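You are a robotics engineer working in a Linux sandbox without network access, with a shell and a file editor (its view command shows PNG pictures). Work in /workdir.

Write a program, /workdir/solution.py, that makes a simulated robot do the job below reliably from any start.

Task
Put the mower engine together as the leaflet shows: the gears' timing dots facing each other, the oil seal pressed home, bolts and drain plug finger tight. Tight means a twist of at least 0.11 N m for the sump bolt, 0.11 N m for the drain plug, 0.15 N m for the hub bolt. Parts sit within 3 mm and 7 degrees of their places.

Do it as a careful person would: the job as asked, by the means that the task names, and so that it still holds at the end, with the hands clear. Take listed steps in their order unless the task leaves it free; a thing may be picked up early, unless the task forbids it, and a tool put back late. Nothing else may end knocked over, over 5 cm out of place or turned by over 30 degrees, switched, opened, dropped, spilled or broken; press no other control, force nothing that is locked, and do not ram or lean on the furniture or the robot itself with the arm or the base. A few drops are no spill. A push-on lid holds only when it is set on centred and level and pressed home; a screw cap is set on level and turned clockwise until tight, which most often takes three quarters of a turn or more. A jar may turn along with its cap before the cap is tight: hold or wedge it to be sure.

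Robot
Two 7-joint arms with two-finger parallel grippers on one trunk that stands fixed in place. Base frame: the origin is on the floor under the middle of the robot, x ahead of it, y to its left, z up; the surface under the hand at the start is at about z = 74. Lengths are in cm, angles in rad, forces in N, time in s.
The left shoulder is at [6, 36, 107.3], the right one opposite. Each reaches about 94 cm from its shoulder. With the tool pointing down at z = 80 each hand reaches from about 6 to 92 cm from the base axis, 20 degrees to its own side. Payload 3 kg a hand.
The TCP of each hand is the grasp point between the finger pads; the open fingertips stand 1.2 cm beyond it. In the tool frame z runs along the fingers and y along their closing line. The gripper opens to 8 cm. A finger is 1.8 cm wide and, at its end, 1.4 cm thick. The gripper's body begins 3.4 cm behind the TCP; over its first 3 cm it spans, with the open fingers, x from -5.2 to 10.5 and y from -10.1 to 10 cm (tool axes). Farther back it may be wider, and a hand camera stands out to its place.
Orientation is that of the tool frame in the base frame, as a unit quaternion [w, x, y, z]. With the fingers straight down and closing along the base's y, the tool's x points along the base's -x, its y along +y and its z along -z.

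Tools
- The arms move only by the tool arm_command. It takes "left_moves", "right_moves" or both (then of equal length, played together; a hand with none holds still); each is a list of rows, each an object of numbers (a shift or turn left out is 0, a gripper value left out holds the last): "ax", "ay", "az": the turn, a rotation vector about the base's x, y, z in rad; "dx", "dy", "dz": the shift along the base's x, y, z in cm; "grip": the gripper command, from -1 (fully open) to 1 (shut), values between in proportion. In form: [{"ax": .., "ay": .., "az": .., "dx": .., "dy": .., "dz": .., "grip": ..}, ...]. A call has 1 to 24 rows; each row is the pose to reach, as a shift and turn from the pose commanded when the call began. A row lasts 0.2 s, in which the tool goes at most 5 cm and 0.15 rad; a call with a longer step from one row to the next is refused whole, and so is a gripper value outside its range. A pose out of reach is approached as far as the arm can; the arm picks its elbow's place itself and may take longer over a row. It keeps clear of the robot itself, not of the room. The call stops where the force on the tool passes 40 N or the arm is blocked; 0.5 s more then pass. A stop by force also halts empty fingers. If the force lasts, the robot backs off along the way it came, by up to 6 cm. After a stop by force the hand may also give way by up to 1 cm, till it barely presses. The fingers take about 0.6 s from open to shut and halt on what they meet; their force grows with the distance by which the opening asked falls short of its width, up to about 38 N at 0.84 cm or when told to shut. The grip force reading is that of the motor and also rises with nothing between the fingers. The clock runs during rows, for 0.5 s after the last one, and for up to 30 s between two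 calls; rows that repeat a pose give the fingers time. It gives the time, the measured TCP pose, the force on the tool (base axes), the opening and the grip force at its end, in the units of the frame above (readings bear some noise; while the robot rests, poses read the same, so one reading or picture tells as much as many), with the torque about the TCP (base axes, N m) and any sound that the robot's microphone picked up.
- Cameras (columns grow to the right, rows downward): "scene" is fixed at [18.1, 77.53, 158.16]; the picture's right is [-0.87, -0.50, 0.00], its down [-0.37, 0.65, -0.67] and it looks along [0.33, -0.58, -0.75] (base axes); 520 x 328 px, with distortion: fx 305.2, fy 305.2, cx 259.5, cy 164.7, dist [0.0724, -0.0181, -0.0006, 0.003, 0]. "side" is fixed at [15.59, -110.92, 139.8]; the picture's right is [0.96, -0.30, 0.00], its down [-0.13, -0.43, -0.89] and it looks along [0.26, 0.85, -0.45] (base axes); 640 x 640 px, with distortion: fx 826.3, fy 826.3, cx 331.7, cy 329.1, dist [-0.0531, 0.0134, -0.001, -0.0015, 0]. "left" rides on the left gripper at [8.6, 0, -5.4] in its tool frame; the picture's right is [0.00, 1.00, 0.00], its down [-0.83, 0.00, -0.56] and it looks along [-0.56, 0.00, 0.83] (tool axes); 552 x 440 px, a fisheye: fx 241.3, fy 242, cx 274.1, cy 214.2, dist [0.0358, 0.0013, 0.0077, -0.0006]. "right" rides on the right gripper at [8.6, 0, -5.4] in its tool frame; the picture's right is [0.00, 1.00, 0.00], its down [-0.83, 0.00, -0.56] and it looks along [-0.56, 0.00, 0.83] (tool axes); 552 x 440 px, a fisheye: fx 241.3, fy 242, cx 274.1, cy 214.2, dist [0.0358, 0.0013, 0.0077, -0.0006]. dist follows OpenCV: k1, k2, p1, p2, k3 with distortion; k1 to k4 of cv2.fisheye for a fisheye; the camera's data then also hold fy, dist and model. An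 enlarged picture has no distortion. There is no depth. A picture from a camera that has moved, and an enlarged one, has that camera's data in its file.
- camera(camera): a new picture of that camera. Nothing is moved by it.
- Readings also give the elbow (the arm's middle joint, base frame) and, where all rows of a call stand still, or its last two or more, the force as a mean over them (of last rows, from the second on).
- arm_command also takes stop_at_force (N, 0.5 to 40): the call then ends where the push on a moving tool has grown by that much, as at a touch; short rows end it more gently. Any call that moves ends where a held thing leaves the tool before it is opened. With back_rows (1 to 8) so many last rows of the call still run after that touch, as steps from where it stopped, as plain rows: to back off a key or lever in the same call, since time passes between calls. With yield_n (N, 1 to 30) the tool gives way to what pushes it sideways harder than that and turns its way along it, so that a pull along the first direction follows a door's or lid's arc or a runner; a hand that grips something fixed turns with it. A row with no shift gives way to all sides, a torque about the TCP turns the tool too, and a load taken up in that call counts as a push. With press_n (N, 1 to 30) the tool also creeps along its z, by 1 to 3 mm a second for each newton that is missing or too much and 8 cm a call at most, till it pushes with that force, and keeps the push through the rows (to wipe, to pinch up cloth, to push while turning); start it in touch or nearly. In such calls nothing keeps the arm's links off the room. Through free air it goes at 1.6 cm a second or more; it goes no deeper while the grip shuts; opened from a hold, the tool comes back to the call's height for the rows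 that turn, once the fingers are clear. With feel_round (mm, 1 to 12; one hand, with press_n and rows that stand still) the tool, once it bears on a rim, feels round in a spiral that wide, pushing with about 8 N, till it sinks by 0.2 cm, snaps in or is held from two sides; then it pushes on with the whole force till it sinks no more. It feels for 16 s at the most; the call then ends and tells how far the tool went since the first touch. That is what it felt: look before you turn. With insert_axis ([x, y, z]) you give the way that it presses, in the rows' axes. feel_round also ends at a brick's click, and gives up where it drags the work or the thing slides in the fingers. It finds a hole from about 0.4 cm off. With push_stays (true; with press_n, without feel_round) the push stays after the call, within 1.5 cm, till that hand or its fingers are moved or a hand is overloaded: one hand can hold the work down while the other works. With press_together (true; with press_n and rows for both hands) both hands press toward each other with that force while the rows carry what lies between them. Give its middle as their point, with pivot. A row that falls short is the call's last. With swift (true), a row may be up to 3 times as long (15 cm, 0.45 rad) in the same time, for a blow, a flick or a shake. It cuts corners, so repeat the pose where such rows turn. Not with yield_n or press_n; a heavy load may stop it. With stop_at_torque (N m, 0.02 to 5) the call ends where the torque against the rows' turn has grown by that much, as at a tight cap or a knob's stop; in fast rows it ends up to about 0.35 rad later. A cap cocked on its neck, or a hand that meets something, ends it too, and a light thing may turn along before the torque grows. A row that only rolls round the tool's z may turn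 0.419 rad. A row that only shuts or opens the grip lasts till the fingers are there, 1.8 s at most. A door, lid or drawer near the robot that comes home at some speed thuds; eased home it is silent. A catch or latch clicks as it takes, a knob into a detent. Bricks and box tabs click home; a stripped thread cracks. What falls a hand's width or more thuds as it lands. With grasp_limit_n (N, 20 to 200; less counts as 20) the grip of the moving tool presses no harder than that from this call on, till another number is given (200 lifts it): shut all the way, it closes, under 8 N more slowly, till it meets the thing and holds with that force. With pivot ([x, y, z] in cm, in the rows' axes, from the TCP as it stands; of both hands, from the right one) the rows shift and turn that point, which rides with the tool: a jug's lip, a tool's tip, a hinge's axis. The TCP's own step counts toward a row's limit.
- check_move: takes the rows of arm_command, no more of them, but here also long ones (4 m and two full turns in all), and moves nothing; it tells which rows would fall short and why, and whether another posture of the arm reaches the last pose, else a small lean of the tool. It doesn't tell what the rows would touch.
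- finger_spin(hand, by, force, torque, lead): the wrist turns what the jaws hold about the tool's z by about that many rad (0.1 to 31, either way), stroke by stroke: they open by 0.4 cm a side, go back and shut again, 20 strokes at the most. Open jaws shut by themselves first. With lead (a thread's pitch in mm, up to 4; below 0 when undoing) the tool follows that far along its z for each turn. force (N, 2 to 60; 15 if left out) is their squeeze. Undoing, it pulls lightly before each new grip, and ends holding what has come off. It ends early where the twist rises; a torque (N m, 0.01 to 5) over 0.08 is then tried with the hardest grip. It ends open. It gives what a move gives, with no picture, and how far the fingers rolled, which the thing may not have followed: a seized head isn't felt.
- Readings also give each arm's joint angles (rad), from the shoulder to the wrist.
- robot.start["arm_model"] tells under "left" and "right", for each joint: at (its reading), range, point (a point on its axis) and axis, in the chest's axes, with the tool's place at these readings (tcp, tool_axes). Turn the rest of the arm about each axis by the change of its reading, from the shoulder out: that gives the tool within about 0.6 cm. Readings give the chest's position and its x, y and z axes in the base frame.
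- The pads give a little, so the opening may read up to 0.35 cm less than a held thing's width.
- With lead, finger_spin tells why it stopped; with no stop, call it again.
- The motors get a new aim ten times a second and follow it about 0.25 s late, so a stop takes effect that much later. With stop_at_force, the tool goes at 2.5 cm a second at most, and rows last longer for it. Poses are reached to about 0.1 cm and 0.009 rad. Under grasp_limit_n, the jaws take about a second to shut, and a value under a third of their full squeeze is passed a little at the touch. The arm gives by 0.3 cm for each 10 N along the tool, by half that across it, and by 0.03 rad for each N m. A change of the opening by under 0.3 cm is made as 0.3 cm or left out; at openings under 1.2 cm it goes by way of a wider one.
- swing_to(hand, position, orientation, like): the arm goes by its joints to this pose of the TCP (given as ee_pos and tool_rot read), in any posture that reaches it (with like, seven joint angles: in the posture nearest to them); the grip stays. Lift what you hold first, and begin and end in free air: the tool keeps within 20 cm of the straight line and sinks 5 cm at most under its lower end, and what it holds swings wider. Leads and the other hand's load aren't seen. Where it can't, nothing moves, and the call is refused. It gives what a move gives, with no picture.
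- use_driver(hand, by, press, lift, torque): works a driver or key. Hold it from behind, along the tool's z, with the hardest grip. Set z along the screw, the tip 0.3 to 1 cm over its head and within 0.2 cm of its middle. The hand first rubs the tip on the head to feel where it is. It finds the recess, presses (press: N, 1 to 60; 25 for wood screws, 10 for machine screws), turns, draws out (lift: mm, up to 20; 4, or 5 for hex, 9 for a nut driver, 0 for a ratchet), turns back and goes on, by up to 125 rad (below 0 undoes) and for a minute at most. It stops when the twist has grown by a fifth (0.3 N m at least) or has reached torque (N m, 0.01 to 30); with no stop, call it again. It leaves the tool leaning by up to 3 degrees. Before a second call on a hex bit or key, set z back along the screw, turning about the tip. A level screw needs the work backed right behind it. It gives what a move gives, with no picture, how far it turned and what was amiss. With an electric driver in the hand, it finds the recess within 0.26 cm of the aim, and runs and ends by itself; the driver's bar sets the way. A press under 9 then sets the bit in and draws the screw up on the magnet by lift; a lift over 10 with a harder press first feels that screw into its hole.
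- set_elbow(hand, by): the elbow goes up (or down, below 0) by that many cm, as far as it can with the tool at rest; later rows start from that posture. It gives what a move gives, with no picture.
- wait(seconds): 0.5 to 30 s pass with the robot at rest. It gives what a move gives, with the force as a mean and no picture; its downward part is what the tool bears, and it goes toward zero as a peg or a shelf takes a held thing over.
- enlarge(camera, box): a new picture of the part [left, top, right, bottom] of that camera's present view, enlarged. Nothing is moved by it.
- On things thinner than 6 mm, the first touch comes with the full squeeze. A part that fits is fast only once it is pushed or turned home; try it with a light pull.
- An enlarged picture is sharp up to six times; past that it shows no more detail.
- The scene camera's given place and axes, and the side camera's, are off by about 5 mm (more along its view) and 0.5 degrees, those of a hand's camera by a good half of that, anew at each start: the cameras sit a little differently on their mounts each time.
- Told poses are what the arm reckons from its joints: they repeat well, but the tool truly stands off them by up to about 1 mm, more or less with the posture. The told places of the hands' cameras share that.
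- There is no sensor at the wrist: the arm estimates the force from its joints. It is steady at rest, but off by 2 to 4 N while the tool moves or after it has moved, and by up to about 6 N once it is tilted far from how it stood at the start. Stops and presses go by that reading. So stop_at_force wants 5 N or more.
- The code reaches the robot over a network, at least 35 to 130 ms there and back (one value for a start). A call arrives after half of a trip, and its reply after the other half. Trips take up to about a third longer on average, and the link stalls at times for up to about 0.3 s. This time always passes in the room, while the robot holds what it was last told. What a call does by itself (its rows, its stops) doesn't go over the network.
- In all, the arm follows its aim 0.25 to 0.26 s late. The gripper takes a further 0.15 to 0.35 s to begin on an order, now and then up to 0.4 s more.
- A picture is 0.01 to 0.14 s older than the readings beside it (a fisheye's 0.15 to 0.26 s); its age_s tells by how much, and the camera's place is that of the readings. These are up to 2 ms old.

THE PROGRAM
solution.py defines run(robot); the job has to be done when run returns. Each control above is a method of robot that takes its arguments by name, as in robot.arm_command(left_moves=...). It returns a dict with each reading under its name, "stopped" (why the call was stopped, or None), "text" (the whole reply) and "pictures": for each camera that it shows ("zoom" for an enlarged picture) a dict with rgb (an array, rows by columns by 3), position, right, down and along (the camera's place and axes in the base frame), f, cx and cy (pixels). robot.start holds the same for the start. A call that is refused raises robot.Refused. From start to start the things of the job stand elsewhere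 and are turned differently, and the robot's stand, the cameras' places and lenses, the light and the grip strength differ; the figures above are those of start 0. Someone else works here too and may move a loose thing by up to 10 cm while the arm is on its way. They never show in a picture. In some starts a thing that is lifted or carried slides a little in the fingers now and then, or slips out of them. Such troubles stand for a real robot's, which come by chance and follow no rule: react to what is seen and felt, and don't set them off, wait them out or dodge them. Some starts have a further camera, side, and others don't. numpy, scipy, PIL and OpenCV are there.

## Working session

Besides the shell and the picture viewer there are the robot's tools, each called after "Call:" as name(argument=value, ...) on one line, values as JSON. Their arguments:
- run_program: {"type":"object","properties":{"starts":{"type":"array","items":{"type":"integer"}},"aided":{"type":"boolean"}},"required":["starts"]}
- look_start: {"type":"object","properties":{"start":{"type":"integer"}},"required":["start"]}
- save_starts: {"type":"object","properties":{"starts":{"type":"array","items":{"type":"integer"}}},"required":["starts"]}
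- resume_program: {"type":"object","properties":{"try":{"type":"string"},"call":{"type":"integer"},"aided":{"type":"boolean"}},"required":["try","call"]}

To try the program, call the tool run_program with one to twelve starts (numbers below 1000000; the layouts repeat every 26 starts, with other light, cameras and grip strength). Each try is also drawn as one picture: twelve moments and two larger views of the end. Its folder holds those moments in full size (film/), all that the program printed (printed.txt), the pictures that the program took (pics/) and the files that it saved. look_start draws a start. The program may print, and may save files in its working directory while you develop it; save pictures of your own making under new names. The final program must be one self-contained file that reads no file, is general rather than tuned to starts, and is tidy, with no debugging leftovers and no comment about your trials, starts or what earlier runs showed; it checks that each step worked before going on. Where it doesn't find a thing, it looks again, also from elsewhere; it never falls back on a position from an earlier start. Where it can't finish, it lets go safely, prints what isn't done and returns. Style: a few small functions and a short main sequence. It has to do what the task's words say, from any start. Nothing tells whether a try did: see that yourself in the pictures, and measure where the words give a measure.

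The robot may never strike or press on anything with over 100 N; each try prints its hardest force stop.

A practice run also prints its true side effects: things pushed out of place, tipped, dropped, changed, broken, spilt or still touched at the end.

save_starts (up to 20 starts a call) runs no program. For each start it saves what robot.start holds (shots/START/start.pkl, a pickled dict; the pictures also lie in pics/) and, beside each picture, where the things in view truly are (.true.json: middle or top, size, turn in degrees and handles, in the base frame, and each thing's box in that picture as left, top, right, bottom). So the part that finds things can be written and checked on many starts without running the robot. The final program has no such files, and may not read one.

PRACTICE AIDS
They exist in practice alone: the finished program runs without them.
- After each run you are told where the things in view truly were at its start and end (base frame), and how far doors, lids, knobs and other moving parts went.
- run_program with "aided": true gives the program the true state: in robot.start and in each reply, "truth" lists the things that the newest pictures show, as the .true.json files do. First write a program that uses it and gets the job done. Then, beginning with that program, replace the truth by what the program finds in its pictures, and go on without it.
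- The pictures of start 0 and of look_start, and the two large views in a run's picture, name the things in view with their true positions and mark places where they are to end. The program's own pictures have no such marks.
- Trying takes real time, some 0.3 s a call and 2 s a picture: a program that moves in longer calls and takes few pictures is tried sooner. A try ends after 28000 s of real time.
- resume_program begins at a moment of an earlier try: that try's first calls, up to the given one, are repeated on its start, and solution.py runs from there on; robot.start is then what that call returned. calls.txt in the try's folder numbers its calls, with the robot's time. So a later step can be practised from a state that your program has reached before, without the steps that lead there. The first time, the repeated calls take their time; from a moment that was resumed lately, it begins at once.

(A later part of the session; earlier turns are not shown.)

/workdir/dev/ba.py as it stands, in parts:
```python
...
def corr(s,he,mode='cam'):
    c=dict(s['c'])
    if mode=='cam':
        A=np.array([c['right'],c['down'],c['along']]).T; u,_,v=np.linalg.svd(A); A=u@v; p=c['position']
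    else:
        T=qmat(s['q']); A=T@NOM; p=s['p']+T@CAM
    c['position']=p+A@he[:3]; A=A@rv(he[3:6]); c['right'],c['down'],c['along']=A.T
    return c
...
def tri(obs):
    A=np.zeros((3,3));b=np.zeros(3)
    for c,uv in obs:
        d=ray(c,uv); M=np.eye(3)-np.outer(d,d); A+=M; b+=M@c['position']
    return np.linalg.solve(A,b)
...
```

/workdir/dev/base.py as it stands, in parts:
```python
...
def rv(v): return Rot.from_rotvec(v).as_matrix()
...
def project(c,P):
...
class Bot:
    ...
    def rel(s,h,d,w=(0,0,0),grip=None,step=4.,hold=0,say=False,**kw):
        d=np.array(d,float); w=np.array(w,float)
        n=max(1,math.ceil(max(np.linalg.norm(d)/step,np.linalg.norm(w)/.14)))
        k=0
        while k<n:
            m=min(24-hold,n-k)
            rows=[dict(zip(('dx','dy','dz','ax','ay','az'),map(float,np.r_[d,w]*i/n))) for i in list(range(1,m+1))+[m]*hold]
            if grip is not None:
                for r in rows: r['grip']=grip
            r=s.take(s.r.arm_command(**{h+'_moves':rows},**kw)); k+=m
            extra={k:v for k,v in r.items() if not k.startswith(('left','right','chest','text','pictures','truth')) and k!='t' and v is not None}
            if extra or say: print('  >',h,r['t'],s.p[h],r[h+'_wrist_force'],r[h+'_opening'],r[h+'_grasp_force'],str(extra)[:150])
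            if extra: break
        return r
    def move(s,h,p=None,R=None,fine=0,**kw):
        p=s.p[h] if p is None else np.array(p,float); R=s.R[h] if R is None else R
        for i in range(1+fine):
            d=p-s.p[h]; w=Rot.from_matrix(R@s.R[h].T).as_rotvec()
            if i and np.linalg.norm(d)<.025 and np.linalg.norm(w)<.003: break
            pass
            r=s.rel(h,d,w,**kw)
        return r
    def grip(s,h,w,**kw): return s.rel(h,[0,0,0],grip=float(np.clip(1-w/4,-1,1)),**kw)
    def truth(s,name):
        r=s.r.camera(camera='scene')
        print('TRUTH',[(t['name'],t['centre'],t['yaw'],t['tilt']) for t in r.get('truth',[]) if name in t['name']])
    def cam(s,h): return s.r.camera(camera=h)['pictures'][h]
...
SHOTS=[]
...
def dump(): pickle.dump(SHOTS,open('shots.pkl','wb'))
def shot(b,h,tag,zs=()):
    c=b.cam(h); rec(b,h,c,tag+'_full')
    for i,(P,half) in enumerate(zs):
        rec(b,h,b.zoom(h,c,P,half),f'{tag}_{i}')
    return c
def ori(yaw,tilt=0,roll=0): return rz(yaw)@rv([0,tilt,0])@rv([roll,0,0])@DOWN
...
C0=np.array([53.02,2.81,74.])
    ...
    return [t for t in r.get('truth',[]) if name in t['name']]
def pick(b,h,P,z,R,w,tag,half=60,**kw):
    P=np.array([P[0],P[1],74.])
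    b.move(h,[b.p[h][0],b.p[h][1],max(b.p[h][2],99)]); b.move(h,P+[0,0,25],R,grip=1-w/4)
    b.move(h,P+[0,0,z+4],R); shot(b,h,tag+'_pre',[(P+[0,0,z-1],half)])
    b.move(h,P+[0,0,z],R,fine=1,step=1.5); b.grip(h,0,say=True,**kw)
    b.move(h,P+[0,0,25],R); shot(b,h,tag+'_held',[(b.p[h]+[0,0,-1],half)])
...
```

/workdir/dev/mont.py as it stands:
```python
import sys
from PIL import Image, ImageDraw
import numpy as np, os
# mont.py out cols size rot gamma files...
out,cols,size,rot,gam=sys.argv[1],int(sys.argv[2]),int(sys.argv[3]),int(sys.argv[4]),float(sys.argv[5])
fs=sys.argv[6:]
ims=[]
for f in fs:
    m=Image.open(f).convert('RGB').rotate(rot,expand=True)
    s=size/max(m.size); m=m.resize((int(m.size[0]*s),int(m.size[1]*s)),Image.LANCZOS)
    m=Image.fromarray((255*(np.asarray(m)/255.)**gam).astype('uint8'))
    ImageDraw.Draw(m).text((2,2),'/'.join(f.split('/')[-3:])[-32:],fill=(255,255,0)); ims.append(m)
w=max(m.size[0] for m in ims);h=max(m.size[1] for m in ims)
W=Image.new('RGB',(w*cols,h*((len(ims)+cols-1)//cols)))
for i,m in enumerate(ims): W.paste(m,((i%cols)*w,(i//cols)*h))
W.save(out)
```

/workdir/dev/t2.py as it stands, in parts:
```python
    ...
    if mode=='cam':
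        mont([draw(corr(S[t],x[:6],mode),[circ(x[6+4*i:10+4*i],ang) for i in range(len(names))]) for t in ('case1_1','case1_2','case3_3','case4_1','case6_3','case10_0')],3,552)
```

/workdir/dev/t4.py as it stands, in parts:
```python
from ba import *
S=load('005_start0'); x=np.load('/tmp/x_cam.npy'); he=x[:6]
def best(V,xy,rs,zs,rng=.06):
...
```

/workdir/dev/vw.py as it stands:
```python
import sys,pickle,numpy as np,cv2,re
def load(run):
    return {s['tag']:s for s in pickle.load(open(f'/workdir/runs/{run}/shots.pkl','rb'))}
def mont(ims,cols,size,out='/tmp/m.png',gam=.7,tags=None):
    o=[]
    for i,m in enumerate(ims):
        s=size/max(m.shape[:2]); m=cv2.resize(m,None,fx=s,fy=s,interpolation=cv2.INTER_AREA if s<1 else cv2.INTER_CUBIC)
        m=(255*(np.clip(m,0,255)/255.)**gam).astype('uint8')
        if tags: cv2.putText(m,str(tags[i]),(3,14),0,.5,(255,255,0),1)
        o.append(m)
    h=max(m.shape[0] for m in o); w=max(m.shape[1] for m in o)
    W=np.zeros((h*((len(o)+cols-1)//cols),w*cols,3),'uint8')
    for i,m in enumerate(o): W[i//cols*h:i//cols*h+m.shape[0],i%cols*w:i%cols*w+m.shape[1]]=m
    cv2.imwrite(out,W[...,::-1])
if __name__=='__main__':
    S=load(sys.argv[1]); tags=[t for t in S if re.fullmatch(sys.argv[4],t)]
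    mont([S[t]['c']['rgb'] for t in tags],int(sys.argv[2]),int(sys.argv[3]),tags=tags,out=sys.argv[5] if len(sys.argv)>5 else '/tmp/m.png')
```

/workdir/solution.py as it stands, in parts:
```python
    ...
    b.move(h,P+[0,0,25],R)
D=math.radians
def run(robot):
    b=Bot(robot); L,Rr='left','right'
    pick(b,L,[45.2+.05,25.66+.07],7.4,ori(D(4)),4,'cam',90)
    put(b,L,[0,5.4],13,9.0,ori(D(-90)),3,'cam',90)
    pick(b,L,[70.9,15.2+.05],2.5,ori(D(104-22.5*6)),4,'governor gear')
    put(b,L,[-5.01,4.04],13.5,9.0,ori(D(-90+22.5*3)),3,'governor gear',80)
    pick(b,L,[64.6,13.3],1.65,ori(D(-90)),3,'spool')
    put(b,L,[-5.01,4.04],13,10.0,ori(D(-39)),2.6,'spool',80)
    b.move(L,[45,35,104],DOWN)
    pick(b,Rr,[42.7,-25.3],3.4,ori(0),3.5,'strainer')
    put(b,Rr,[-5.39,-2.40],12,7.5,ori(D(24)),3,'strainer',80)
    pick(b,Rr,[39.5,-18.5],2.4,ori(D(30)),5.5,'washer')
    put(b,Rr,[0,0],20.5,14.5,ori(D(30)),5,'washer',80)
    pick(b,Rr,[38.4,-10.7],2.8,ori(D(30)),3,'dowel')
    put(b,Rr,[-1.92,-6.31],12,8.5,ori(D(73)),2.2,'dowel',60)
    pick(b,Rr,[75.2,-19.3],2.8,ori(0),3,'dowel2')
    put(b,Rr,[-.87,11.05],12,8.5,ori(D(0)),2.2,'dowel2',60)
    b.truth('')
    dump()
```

View /tmp/m.png

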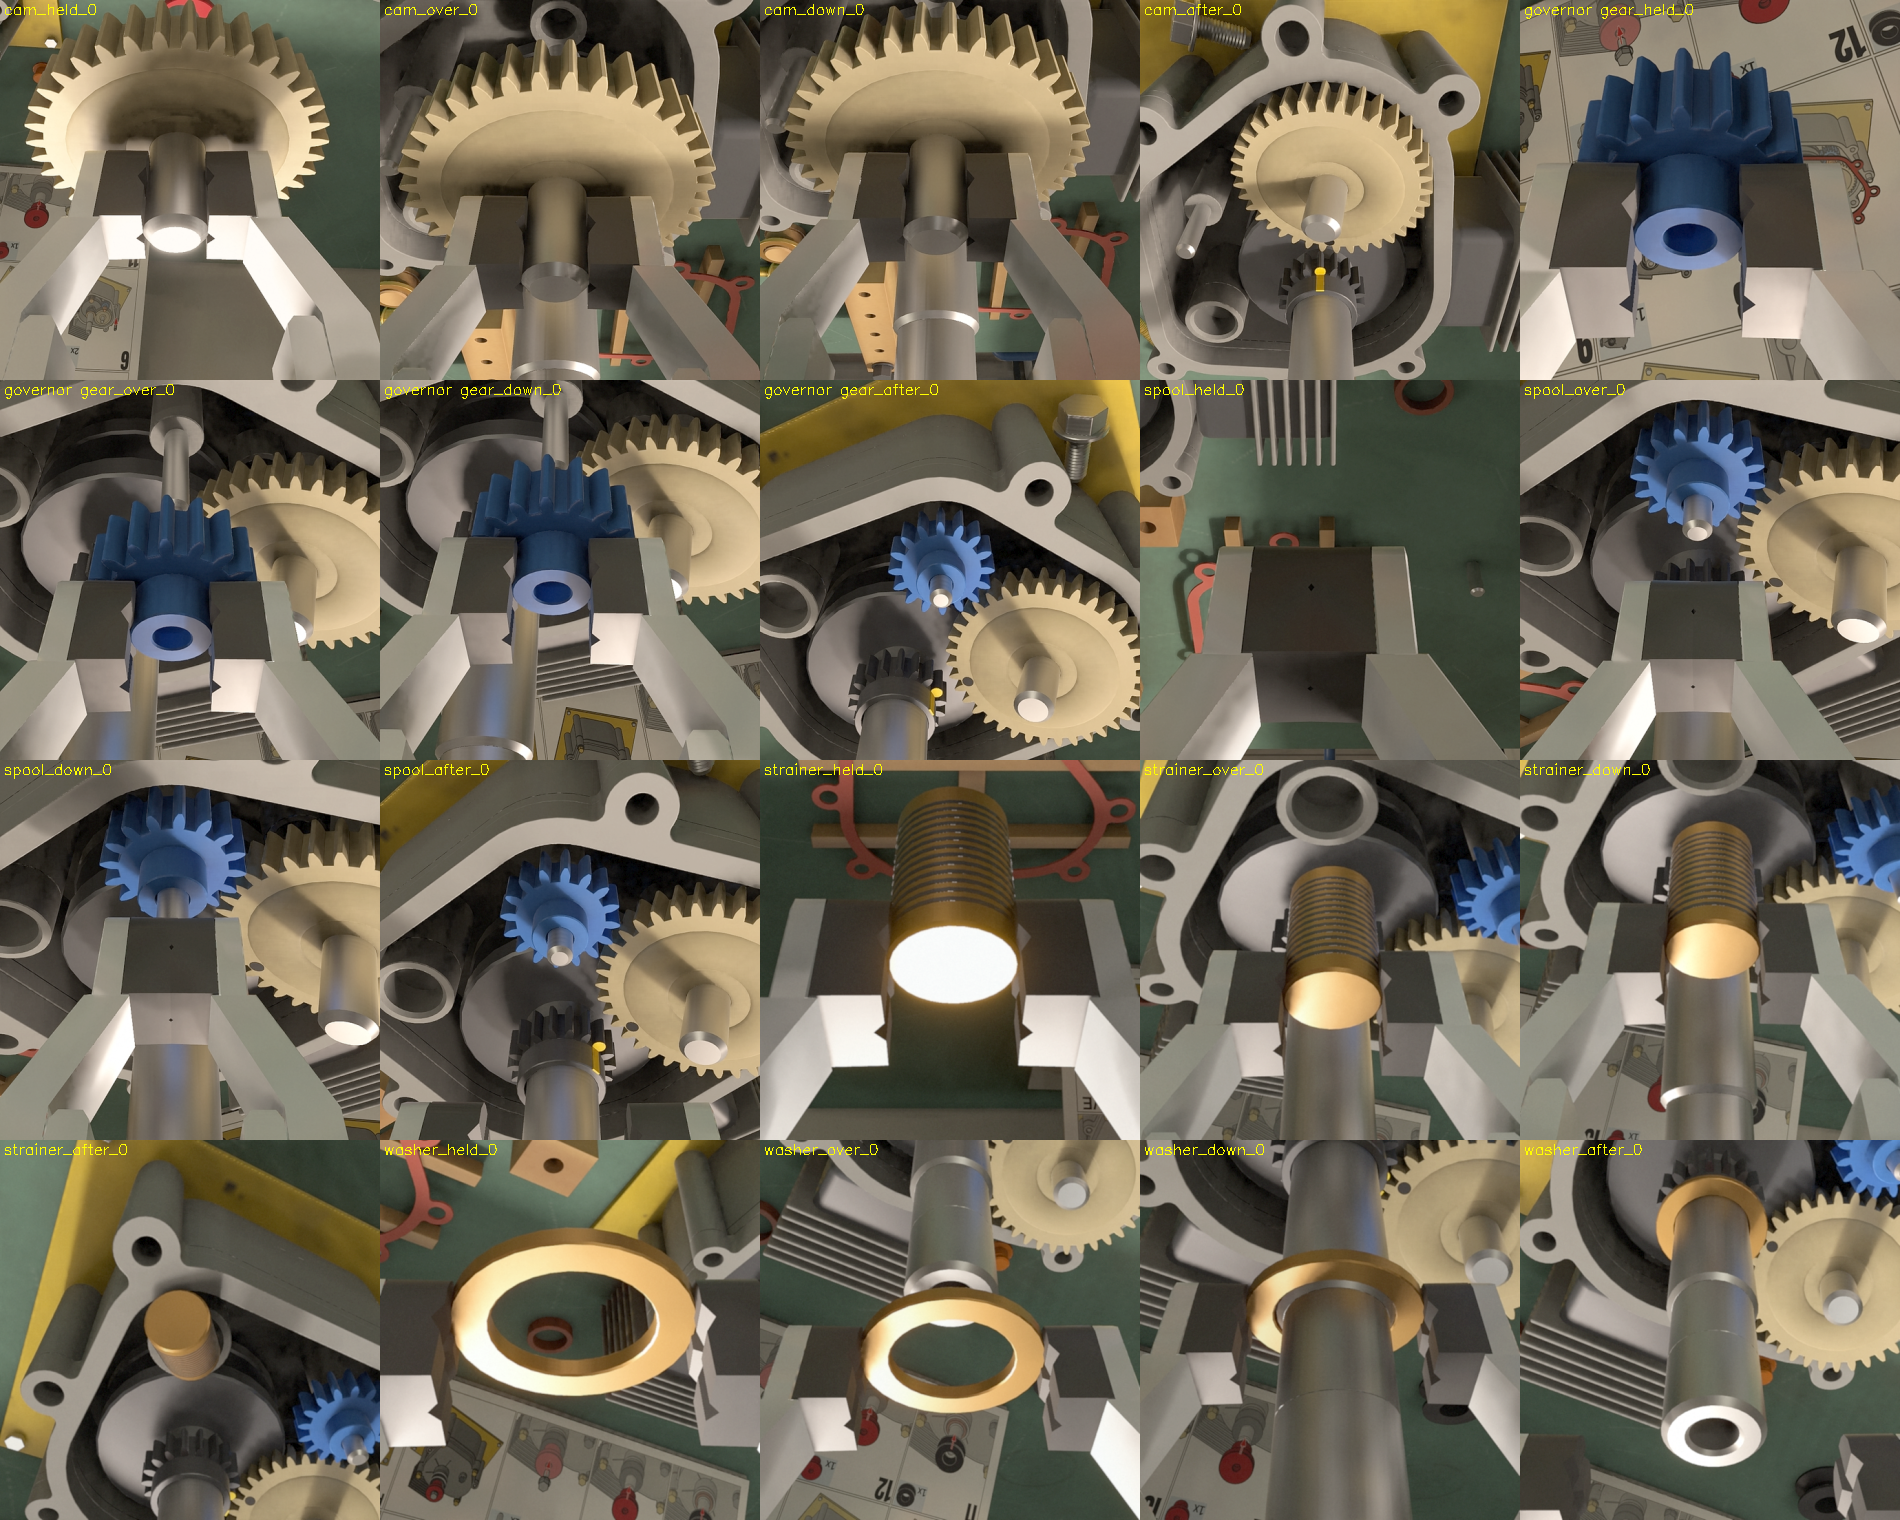

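```bash
cd /workdir; cat dev/base.py > solution.py; cat >> solution.py <<'EOF'
def run(robot):
    b=Bot(robot)
    b.move('left',[50,22,106],ori(-1.57,-.6))
    for i,(yaw,t) in enumerate(((0,0),(1.57,0),(-1.57,0),(-.78,0),(.78,0))):
        b.move('right',[50,-22,104],ori(yaw,t),fine=1)
        shot(b,'left',f'other{i}',[(b.p['right']+[0,0,8],75)])
        SHOTS[-1]['op']=b.p['right'].copy(); SHOTS[-1]['oR']=b.R['right'].copy()
    b.move('right',[50,-18,112],rv([1.57,0,0])@ori(0),fine=1)
    shot(b,'left',f'other5',[(b.p['right'],90)])
    SHOTS[-1]['op']=b.p['right'].copy(); SHOTS[-1]['oR']=b.R['right'].copy()
    dump()
EOF
```

```text
(no output)
```

Call:
run_program(starts=[0], aided=true)

```text
start 0: the program ran to its end; ended at 26 s after 25 calls; force stops 0; side effects: none; picture: runs/008_start0/film.png
truly, at the start (base frame, cm): crank gear middle [74.5, 35.2, 75.1], turned -44.0 degrees; camshaft middle [45.2, 25.7, 78.0], turned 4.0 degrees; governor gear middle [70.9, 15.2, 75.1], turned 104.0 degrees; governor spool middle [64.6, 13.3, 74.7], turned 79.0 degrees; oil strainer middle [42.7, -25.3, 75.5], turned -86.0 degrees; thrust washer middle [39.5, -18.5, 75.5], turned -90.0 degrees; dowel pin middle [75.2, -19.3, 75.2], turned -74.0 degrees; dowel pin middle [38.4, -10.7, 75.2], turned 82.0 degrees; sump gasket middle [61.1, -23.8, 75.3], turned -90.0 degrees; sump cover middle [46.2, 45.4, 76.6], turned -100.0 degrees; drive pulley middle [73.2, 25.0, 74.9], turned 44.0 degrees; drive hub middle [55.9, 26.7, 75.6], turned -152.0 degrees; oil seal middle [70.3, -2.4, 74.4], turned -92.0 degrees; sump bolt middle [35.9, -24.2, 74.6], turned -108.0 degrees; sump bolt middle [35.1, -35.5, 74.6], turned -31.0 degrees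; sump bolt middle [40.7, -7.6, 74.7], turned 27.0 degrees
truly, at the end (base frame, cm): crank gear middle [74.5, 35.2, 75.1], turned -44.0 degrees; camshaft middle [45.2, 25.7, 78.0], turned 4.0 degrees; governor gear middle [70.9, 15.2, 75.1], turned 104.0 degrees; governor spool middle [64.6, 13.3, 74.7], turned 79.0 degrees; oil strainer middle [42.7, -25.3, 75.5], turned -86.0 degrees; thrust washer middle [39.5, -18.5, 75.5], turned -90.0 degrees; dowel pin middle [75.2, -19.3, 75.2], turned -74.0 degrees; dowel pin middle [38.4, -10.7, 75.2], turned 82.0 degrees; sump gasket middle [61.1, -23.8, 75.3], turned -90.0 degrees; sump cover middle [46.2, 45.4, 76.6], turned -100.0 degrees; drive pulley middle [73.2, 25.0, 74.9], turned 44.0 degrees; drive hub middle [55.9, 26.7, 75.6], turned -152.0 degrees; oil seal middle [70.3, -2.4, 74.4], turned -92.0 degrees; sump bolt middle [35.9, -24.2, 74.6], turned -108.0 degrees; sump bolt middle [35.1, -35.5, 74.6], turned -31.0 degrees; sump bolt middle [40.7, -7.6, 74.7], turned 27.0 degrees
```

```bash
cd /workdir/dev; cat > t5.py <<'EOF'
from ba import *
S=load('008_start0'); he=np.load('/tmp/x_cam.npy')[:6]
def ortho(s,u,v,o,rng,k=24):
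    c=corr(s,he); (a0,a1),(b0,b1)=rng
    A,B=np.meshgrid(np.arange(a0,a1,1/k),np.arange(b0,b1,1/k))
    P=s['op']+(A[...,None]*np.array(u)+B[...,None]*np.array(v)+np.array(o))@s['oR'].T
    q=project(c,P).astype('f4'); im=cv2.remap(c['rgb'],q[...,0],q[...,1],cv2.INTER_CUBIC)
    im=(255*(im/255)**1.0).astype('uint8')
    for a in range(a0,a1):
        if a%2==0: cv2.line(im,(int((a-a0)*k),0),(int((a-a0)*k),999),(0,160,255) if a else (255,0,0),1); cv2.putText(im,str(a),(int((a-a0)*k)+2,12),0,.4,(255,0,255),1)
    for a in range(b0,b1):
        if a%2==0: cv2.line(im,(0,int((a-b0)*k)),(999,int((a-b0)*k)),(0,160,255) if a else (255,0,0),1); cv2.putText(im,str(a),(2,int((a-b0)*k)-2),0,.4,(255,0,255),1)
    return im
X,Y,Z=np.eye(3)
mont([ortho(S['other0_0'],X,Z,[0,0,0],((-12,14),(-23,3))),ortho(S['other1_0'],Y,Z,[-3,0,0],((-13,13),(-23,3))),ortho(S['other2_0'],Y,Z,[8,0,0],((-13,13),(-23,3))),ortho(S['other5_0'],X,Y,[0,0,-5],((-12,14),(-13,13))),S['other3_0']['c']['rgb'],S['other4_0']['c']['rgb']],3,624,gam=1)
EOF
python3 t5.py
```

```text
(no output)
```

View /tmp/m.png

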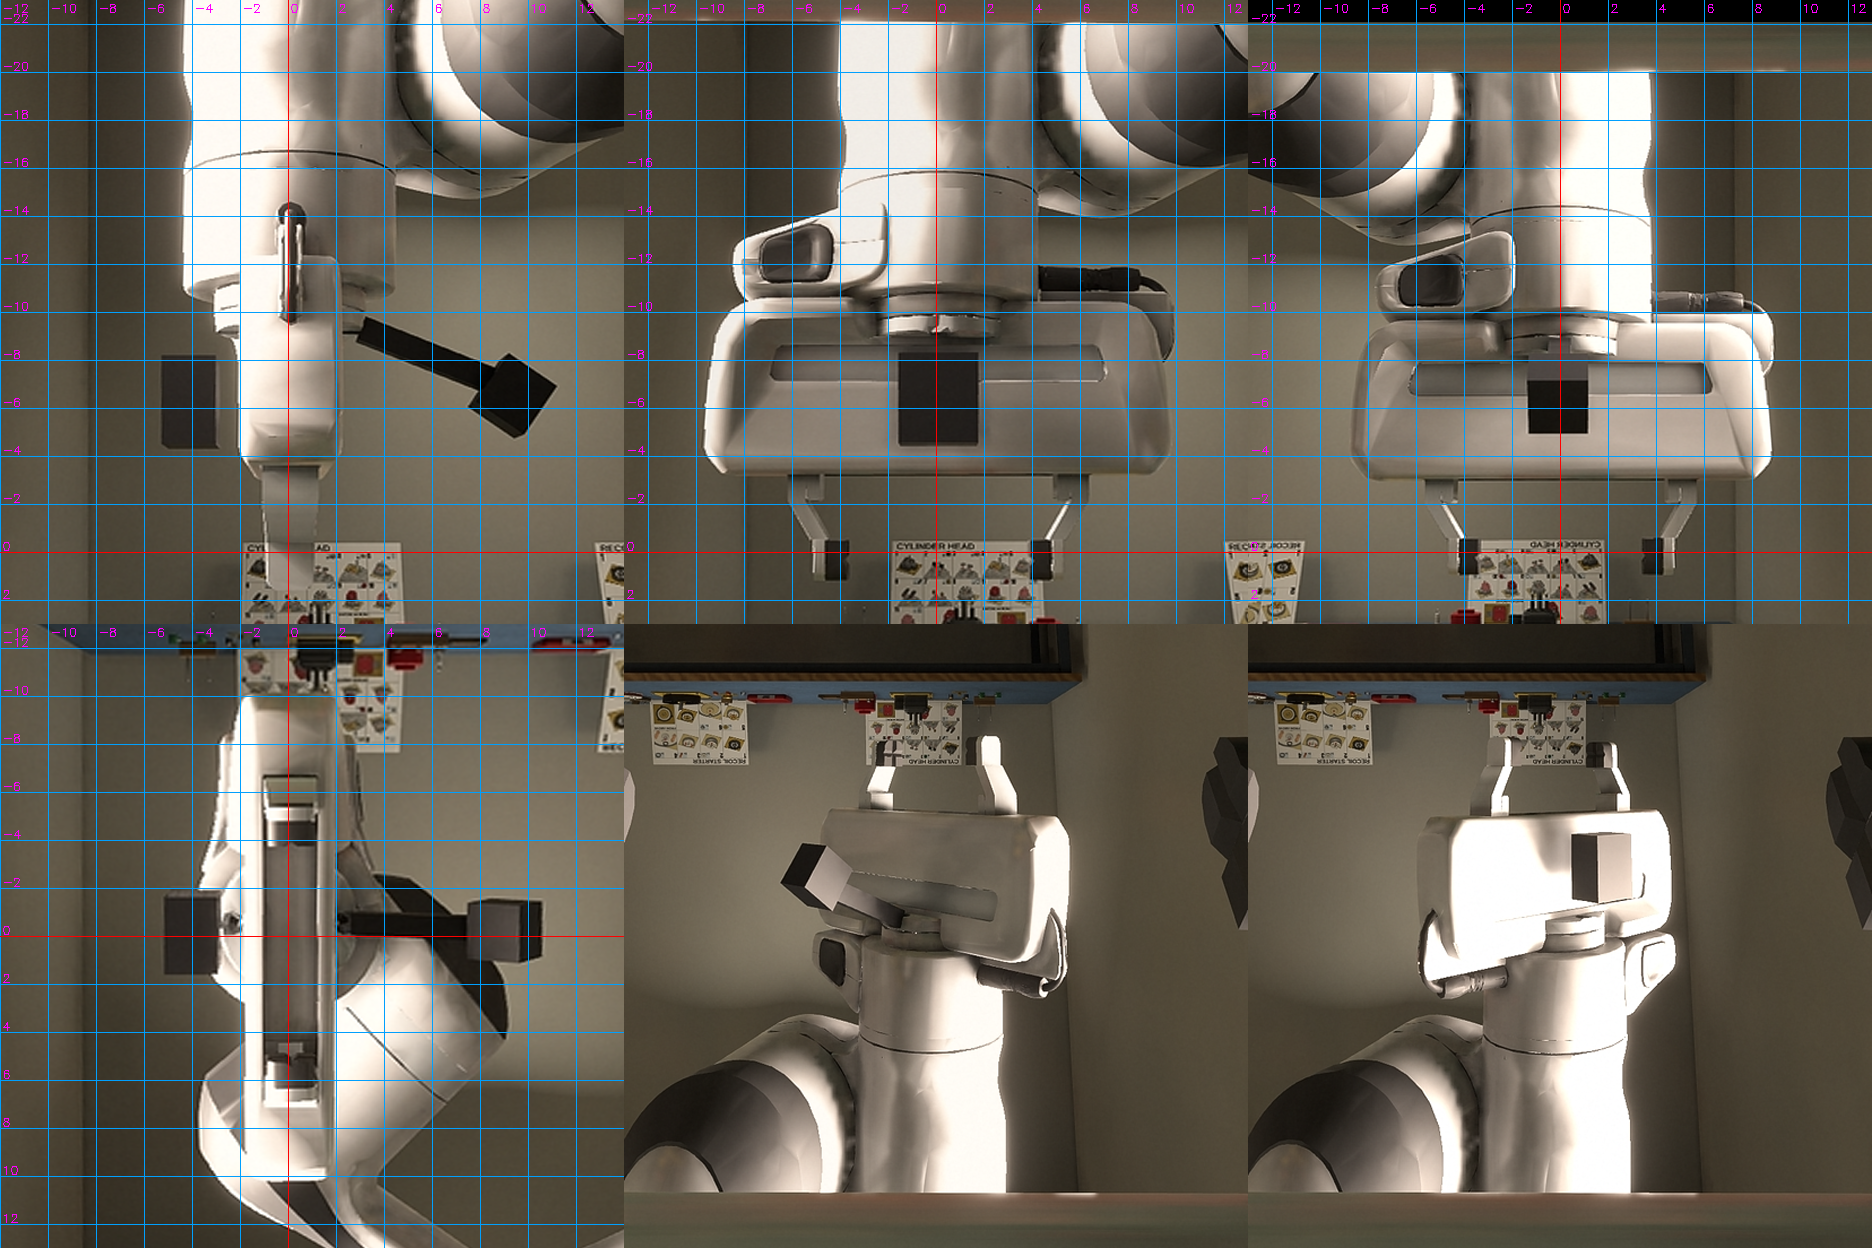

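```bash
cd /workdir
cd dev; cat > t6.py <<'EOF'
from ba import *
import json
from PIL import Image
S=load('005_start0'); he=np.load('/tmp/x_cam.npy')[:6]
O=np.array([52.965,2.747,73.92])
def pic(run,n):
    c=json.load(open(f'/workdir/runs/{run}/pics/{n}.json')); c={k:np.array(v) if isinstance(v,list) else v for k,v in c.items()}
    c['rgb']=np.array(Image.open(f'/workdir/runs/{run}/pics/{n}.png').convert('RGB')); return dict(c=c)
def ortho(s,z,xr,yr,k,he=he,g=2):
    c=corr(s,he); Y,X=np.meshgrid(np.arange(*yr,1/k),np.arange(*xr,1/k))
    q=project(c,O+np.stack([X,Y,X*0+z],-1)).astype('f4'); im=cv2.remap(c['rgb'],q[...,0],q[...,1],cv2.INTER_CUBIC)
    im=(255*(im/255)**.7).astype('uint8'); o=im.copy()
    for a in range(*yr):
        if a%g==0: cv2.line(o,(int((a-yr[0])*k),0),(int((a-yr[0])*k),2999),(0,160,255),1); cv2.putText(im,str(a),(int((a-yr[0])*k)+2,12),0,.4,(255,0,255),1)
    for a in range(*xr):
        if a%g==0: cv2.line(o,(0,int((a-xr[0])*k)),(2999,int((a-xr[0])*k)),(0,160,255),1); cv2.putText(im,str(a),(2,int((a-xr[0])*k)-2),0,.4,(255,0,255),1)
    return cv2.addWeighted(im,.6,o,.4,0)
if __name__=='__main__':
    mont([ortho(S['case1_0'],8,(-12,16),(-11,15),32),ortho(S['case1_0'],.6,(-12,16),(-11,15),32)],2,896,gam=1)
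    k=1
    def T(*o): return tri([(corr(s,he),u) for s,u in o])-O
    print('fin corners',T((S['case1_0'],(189,519)),(S['case3_0'],(512,335))),T((S['case1_0'],(346,519)),(S['case3_0'],(524,201))),T((S['case1_0'],(189,451)),(S['case3_0'],(443,334))))
    print('plate',T((S['case1_0'],(476,112)),(S['case10_0'],(470,262))),T((S['case1_0'],(470,408)),(S['case3_0'],(434,6))),T((S['case1_0'],(137,408)),(S['case10_0'],(98,90))))
EOF
python3 t6.py
```

```text
fin corners [12.87  -4.001  7.123] [12.061  4.027  7.721] [ 9.048 -3.94   7.511]
plate [-10.019  12.553   1.308] [ 8.344 12.722  0.594] [ 8.397 -8.337  0.369]
```

View /tmp/m.png

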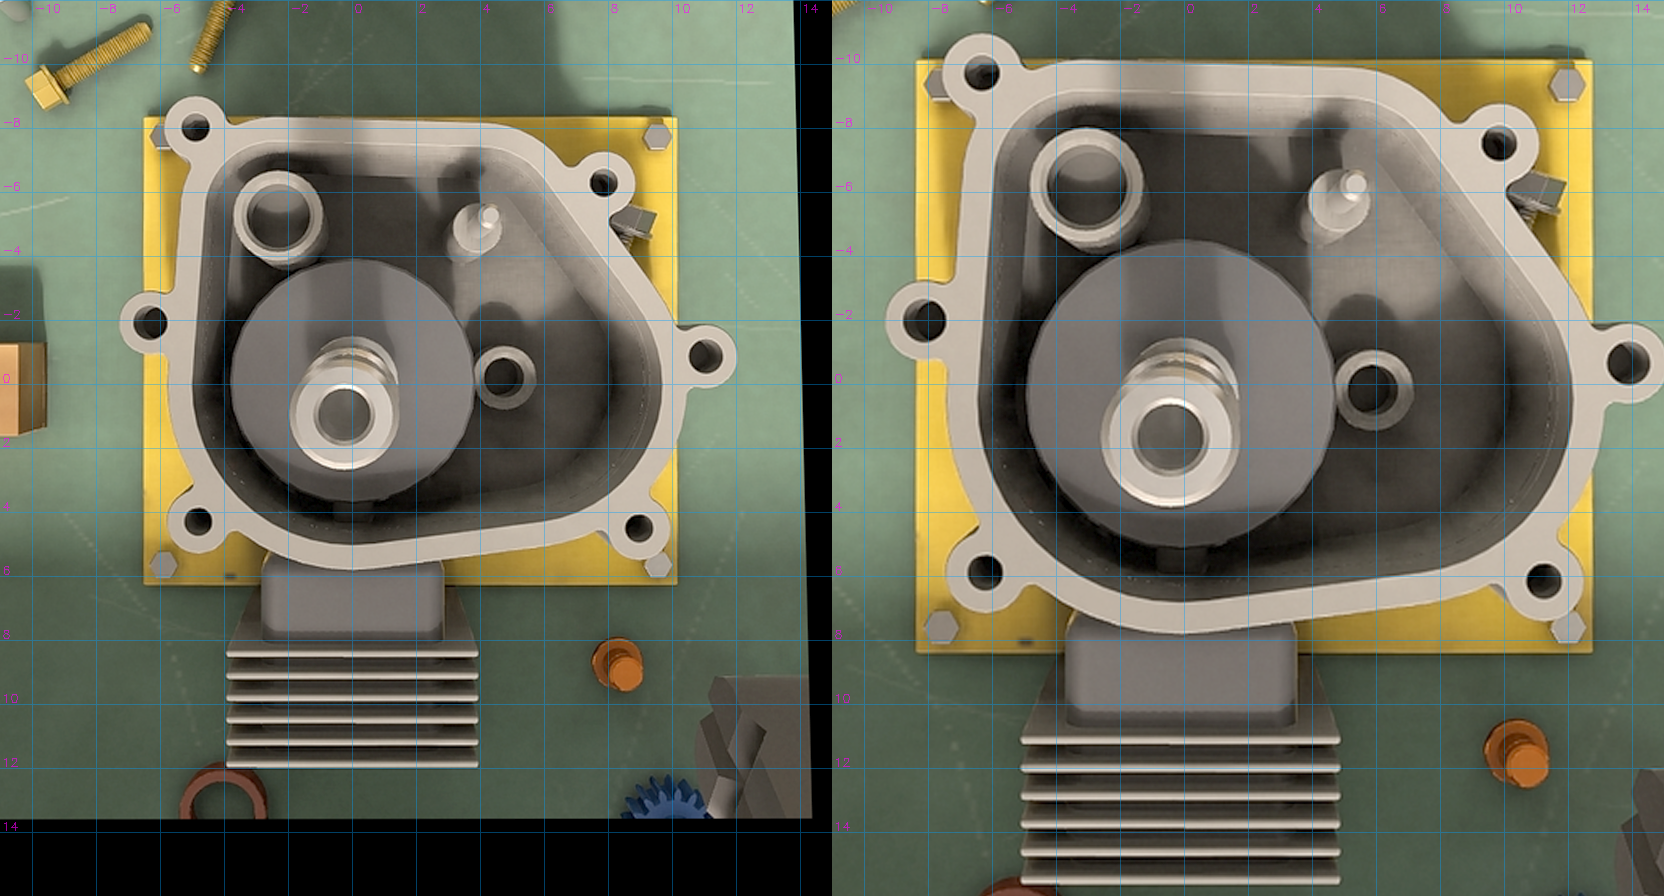

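```bash
cd /workdir
python3 - <<'EOF'
s=open('dev/base.py').read()
s=s[:s.index('def pick(')]
s=s.replace("'truth')) and k!='t'","'truth','stops so')) and k!='t'")
s+='''D=math.radians
def yaw_of(R): return math.atan2(-R[0,1],R[1,1])
def go(b,h,p,yaw,tilt=0,grip=None):
    """unwrapped yaw in about [-3.9,1.7]"""
    y0=yaw_of(b.R[h]); az=math.atan2(b.p[h][1]-(36 if h=='left' else -36),b.p[h][0]-6)
    q7=b.last[h+'_joint angles'][6]; y0+=2*math.pi*round((q7+az-y0)/(2*math.pi))
    if abs(yaw-y0)>2.8: b.move(h,(b.p[h]+p)/2,ori((yaw+y0)/2))
    b.move(h,p,ori(yaw,tilt),grip=grip)
def pick(b,h,P,z,yaw,w,tag,half=60,tilt=0,up=25,**kw):
    P=np.array([P[0],P[1],74.]); R=ori(yaw,tilt)
    b.move(h,[b.p[h][0],b.p[h][1],max(b.p[h][2],99)]); go(b,h,P+[0,0,25],yaw,tilt,grip=1-w/4)
    b.move(h,P+[0,0,max(z+4,9)],R); b.move(h,P+[0,0,z+2],R,stop_at_force=8); shot(b,h,tag+'_pre',[(P+[0,0,z-1],half)])
    b.move(h,P+[0,0,z],R,fine=1,stop_at_force=8); b.grip(h,0,say=True,**kw)
    b.rel(h,[0,0,2],step=.7)
    b.move(h,P+[0,0,up],R); shot(b,h,tag+'_held',[(b.p[h]+[0,0,-1],half)])
def put(b,h,xy,z0,z1,yaw,w,tag,half=60,f=7,tilt=0,push=0,up=25):
    P=C0+[xy[0],xy[1],0]; R=ori(yaw,tilt)
    go(b,h,P+[0,0,up],yaw,tilt); b.move(h,P+[0,0,z0],R,fine=1,stop_at_force=8); shot(b,h,tag+'_over',[(b.p[h]+[0,0,-2],half)]); b.truth(tag)
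    b.rel(h,[0,0,z1-z0],step=.4,stop_at_force=f,say=True); b.truth(tag)
    if push:
        for k in push: b.rel(h,[0,0,-1.5],step=.15,stop_at_force=k,say=True); b.truth(tag)
    shot(b,h,tag+'_down',[(b.p[h]+[0,0,-1],half)])
    b.grip(h,w,say=True); b.rel(h,[0,0,5]); shot(b,h,tag+'_after',[(P+[0,0,z1],half)]); b.truth(tag)
    b.move(h,P+[0,0,25],R)
'''
s=s.replace("r=s.r.camera(camera='scene')\n        print('TRUTH',[(t['name'],t['centre'],t['yaw'],t['tilt']) for t in r.get('truth',[]) if name in t['name']])",
"r=s.last if s.last.get('truth') else s.r.camera(camera='scene')\n        print('TRUTH',[(t['name'],t['centre'],t['yaw'],t['tilt']) for t in r.get('truth',[]) if name.rstrip('0123456789') in t['name']])")
open('dev/base.py','w').write(s)
EOF
cat dev/base.py > solution.py; cat >> solution.py <<'EOF'
def run(robot):
    b=Bot(robot); L,Rr='left','right'
    pick(b,L,[45.2+.05,25.66+.07],7.4,D(-201),4,'cam',90,up=28)
    put(b,L,[0,5.4],13,9.0,D(65),3,'cam',90,up=28)
    pick(b,L,[70.9,15.2+.05],2.5,D(0),4,'governor gear')
    put(b,L,[-5.01,4.04],13.5,9.0,D(0),3,'governor gear',80)
    pick(b,L,[64.6,13.3],1.65,D(-143),3,'spool')
    put(b,L,[-5.01,4.04],13,10.0,D(0),2.6,'spool',80)
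    go(b,L,np.array([45,35,104]),0)
    pick(b,Rr,[42.7,-25.3],3.4,0,3.5,'strainer')
    put(b,Rr,[-5.39,-2.40],12,7.5,D(-130),3,'strainer',80,push=[15,25])
    pick(b,Rr,[39.5,-18.5],2.4,D(30),5.5,'washer')
    put(b,Rr,[0,0],20.5,14.9,D(30),5,'washer',80)
    pick(b,Rr,[38.4,-10.7],2.8,D(30),3,'dowel')
    put(b,Rr,[-1.92,-6.31],12,8.5,D(-80),2.2,'dowel',60,push=[15,25])
    pick(b,Rr,[75.2,-19.3],2.8,0,3,'dowel2')
    put(b,Rr,[-.87,11.05],12,8.5,0,2.2,'dowel2',60,push=[15,25])
    b.truth('')
    dump()
EOF
```

```text
(no output)
```

Call:
resume_program(try="006_start0", call=88, aided=true)

```text
start 0: the program ran to its end; ended at 299 s after 192 calls; force stops 0; side effects: none; picture: runs/009_start0/film.png
truly, at the start (base frame, cm): crank gear middle [74.5, 35.2, 75.1], turned -44.0 degrees; camshaft middle [45.2, 25.7, 78.0], turned 4.0 degrees; governor gear middle [70.9, 15.2, 75.1], turned 104.0 degrees; governor spool middle [64.6, 13.3, 74.7], turned 79.0 degrees; oil strainer middle [42.7, -25.3, 75.5], turned -86.0 degrees; thrust washer middle [39.5, -18.5, 75.5], turned -90.0 degrees; dowel pin middle [75.2, -19.3, 75.2], turned -74.0 degrees; dowel pin middle [38.4, -10.7, 75.2], turned 82.0 degrees; sump gasket middle [61.1, -23.8, 75.3], turned -90.0 degrees; sump cover middle [46.2, 45.4, 76.6], turned -100.0 degrees; drive pulley middle [73.2, 25.0, 74.9], turned 44.0 degrees; drive hub middle [55.9, 26.7, 75.6], turned -152.0 degrees; oil seal middle [70.3, -2.4, 74.4], turned -92.0 degrees; sump bolt middle [35.9, -24.2, 74.6], turned -108.0 degrees; sump bolt middle [35.1, -35.5, 74.6], turned -31.0 degrees; sump bolt middle [40.7, -7.6, 74.7], turned 27.0 degrees
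truly, at the end (base frame, cm): crank gear middle [53.0, 2.8, 82.1], turned -86.0 degrees; camshaft middle [53.1, 8.2, 80.4], turned -85.0 degrees; governor gear middle [48.0, 6.9, 82.1], turned 104.0 degrees; governor spool middle [48.0, 6.8, 83.8], turned -139.0 degrees; oil strainer middle [47.7, 0.9, 82.0], turned 166.0 degrees; thrust washer middle [53.0, 2.8, 83.3], turned -80.0 degrees; dowel pin middle [52.1, 13.9, 82.2], turned -75.0 degrees; dowel pin middle [51.1, -3.5, 82.4], turned -27.0 degrees; sump gasket middle [61.1, -23.8, 75.3], turned -90.0 degrees; sump cover middle [46.2, 45.4, 76.6], turned -100.0 degrees; drive pulley middle [73.2, 25.0, 74.9], turned 44.0 degrees; drive hub middle [55.9, 26.7, 75.6], turned -152.0 degrees; oil seal middle [70.3, -2.4, 74.4], turned -92.0 degrees; sump bolt middle [35.9, -24.2, 74.6], turned -108.0 degrees; sump bolt middle [35.1, -35.5, 74.6], turned -31.0 degrees; sump bolt middle [40.7, -7.6, 74.7], turned 27.0 degrees
d': "stopped in row 6 (right hand): the force on the tool changed by as much as was asked; the commanded pose now lies on the row's line, as f
TRUTH [('dowel pin', [75.2, -19.3, 75.2], -74.0, 0), ('dowel pin', [51.1, -3.5, 83.1], -28.0, 1)]
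  > right 255.8 [51.11 -3.5  84.11] [-1.0, -2.8, 21.6] 0.86 38.1 {}
TRUTH [('dowel pin', [75.2, -19.3, 75.2], -74.0, 0), ('dowel pin', [51.1, -3.5, 82.4], -27.0, 3)]
  > right 258.0 [51.11 -3.5  84.1 ] [3.2, 0.4, 1.2] 2.16 0.0 {}
TRUTH [('dowel pin', [75.2, -19.3, 75.2], -74.0, 0), ('dowel pin', [51.1, -3.5, 82.4], -27.0, 3)]
  > right 274.7 [ 75.19 -19.3   76.82] [1.7, 1.6, 0.2] 0.89 38.3 {}
  > right 286.8 [52.19 13.91 86.72] [2.8, 4.2, -1.1] 0.89 38.2 {'stopped': "stopped in row 4 (right hand): the force on the tool changed by as much as was asked; the commanded pose now lies on the row's line, as f
TRUTH [('dowel pin', [52.1, 13.9, 84.6], -74.0, 1), ('dowel pin', [51.1, -3.5, 82.4], -27.0, 3)]
  > right 288.9 [52.17 13.91 85.7 ] [2.1, 5.6, -1.4] 0.89 38.5 {'stopped': "stopped in row 3 (right hand): the force on the tool changed by as much as was asked; the commanded pose now lies on the row's line, as f
TRUTH [('dowel pin', [52.2, 13.9, 84.1], -74.0, 1), ('dowel pin', [51.1, -3.5, 82.4], -27.0, 3)]
  > right 291.5 [52.13 13.84 84.7 ] [-1.0, 3.6, 10.1] 0.89 37.8 {}
TRUTH [('dowel pin', [52.2, 13.9, 83.1], -74.0, 1), ('dowel pin', [51.1, -3.5, 82.4], -27.0, 3)]
  > right 294.1 [52.17 13.88 83.82] [-1.4, 2.5, 22.0] 0.89 38.1 {}
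TRUTH [('dowel pin', [52.1, 13.9, 82.3], -75.0, 2), ('dowel pin', [51.1, -3.5, 82.4], -27.0, 3)]
  > right 296.3 [52.17 13.88 83.79] [1.4, 0.2, -0.1] 2.18 0.2 {}
TRUTH [('dowel pin', [52.1, 13.9, 82.2], -75.0, 2), ('dowel pin', [51.1, -3.5, 82.4], -27.0, 3)]
TRUTH [('crank gear', [53.0, 2.8, 82.1], -86.0, 0), ('camshaft', [53.1, 8.2, 80.4], -85.0, 1), ('governor gear', [48.0, 6.9, 82.1], 104.0, 0), ('governor spool', [48.0, 6.8, 83.8], -139.0, 0), ('oil strainer', [47.7, 0.9, 82.0], 166.0, 70), ('thrust washer', [53.0, 2.8, 83.3], -80.0, 0), ('dowel pin', [52.1, 13.9, 82.2], -75.0, 2), ('dowel pin', [51.1, -3.5, 82.4], -27.0, 3), ('sump gasket', [61.1, -23.8, 75.3], -90.0, 0), ('sump cover', [46.2, 45.4, 76.6], -100.0, 0), ('drive pulley', [73.2, 25.0, 74.9], 44.0, 0), ('drive hub', [55.9, 26.7, 75.6], -152.0, 0), ('oil seal', [70.3, -2.4, 74.4], -92.0, 0), ('sump bolt', [35.9, -24.2, 74.6], -108.0, 83), ('sump bolt', [35.1, -35.5, 74.6], -31.0, 83), ('sump bolt', [40.7, -7.6, 74.7], 27.0, 83)]
```

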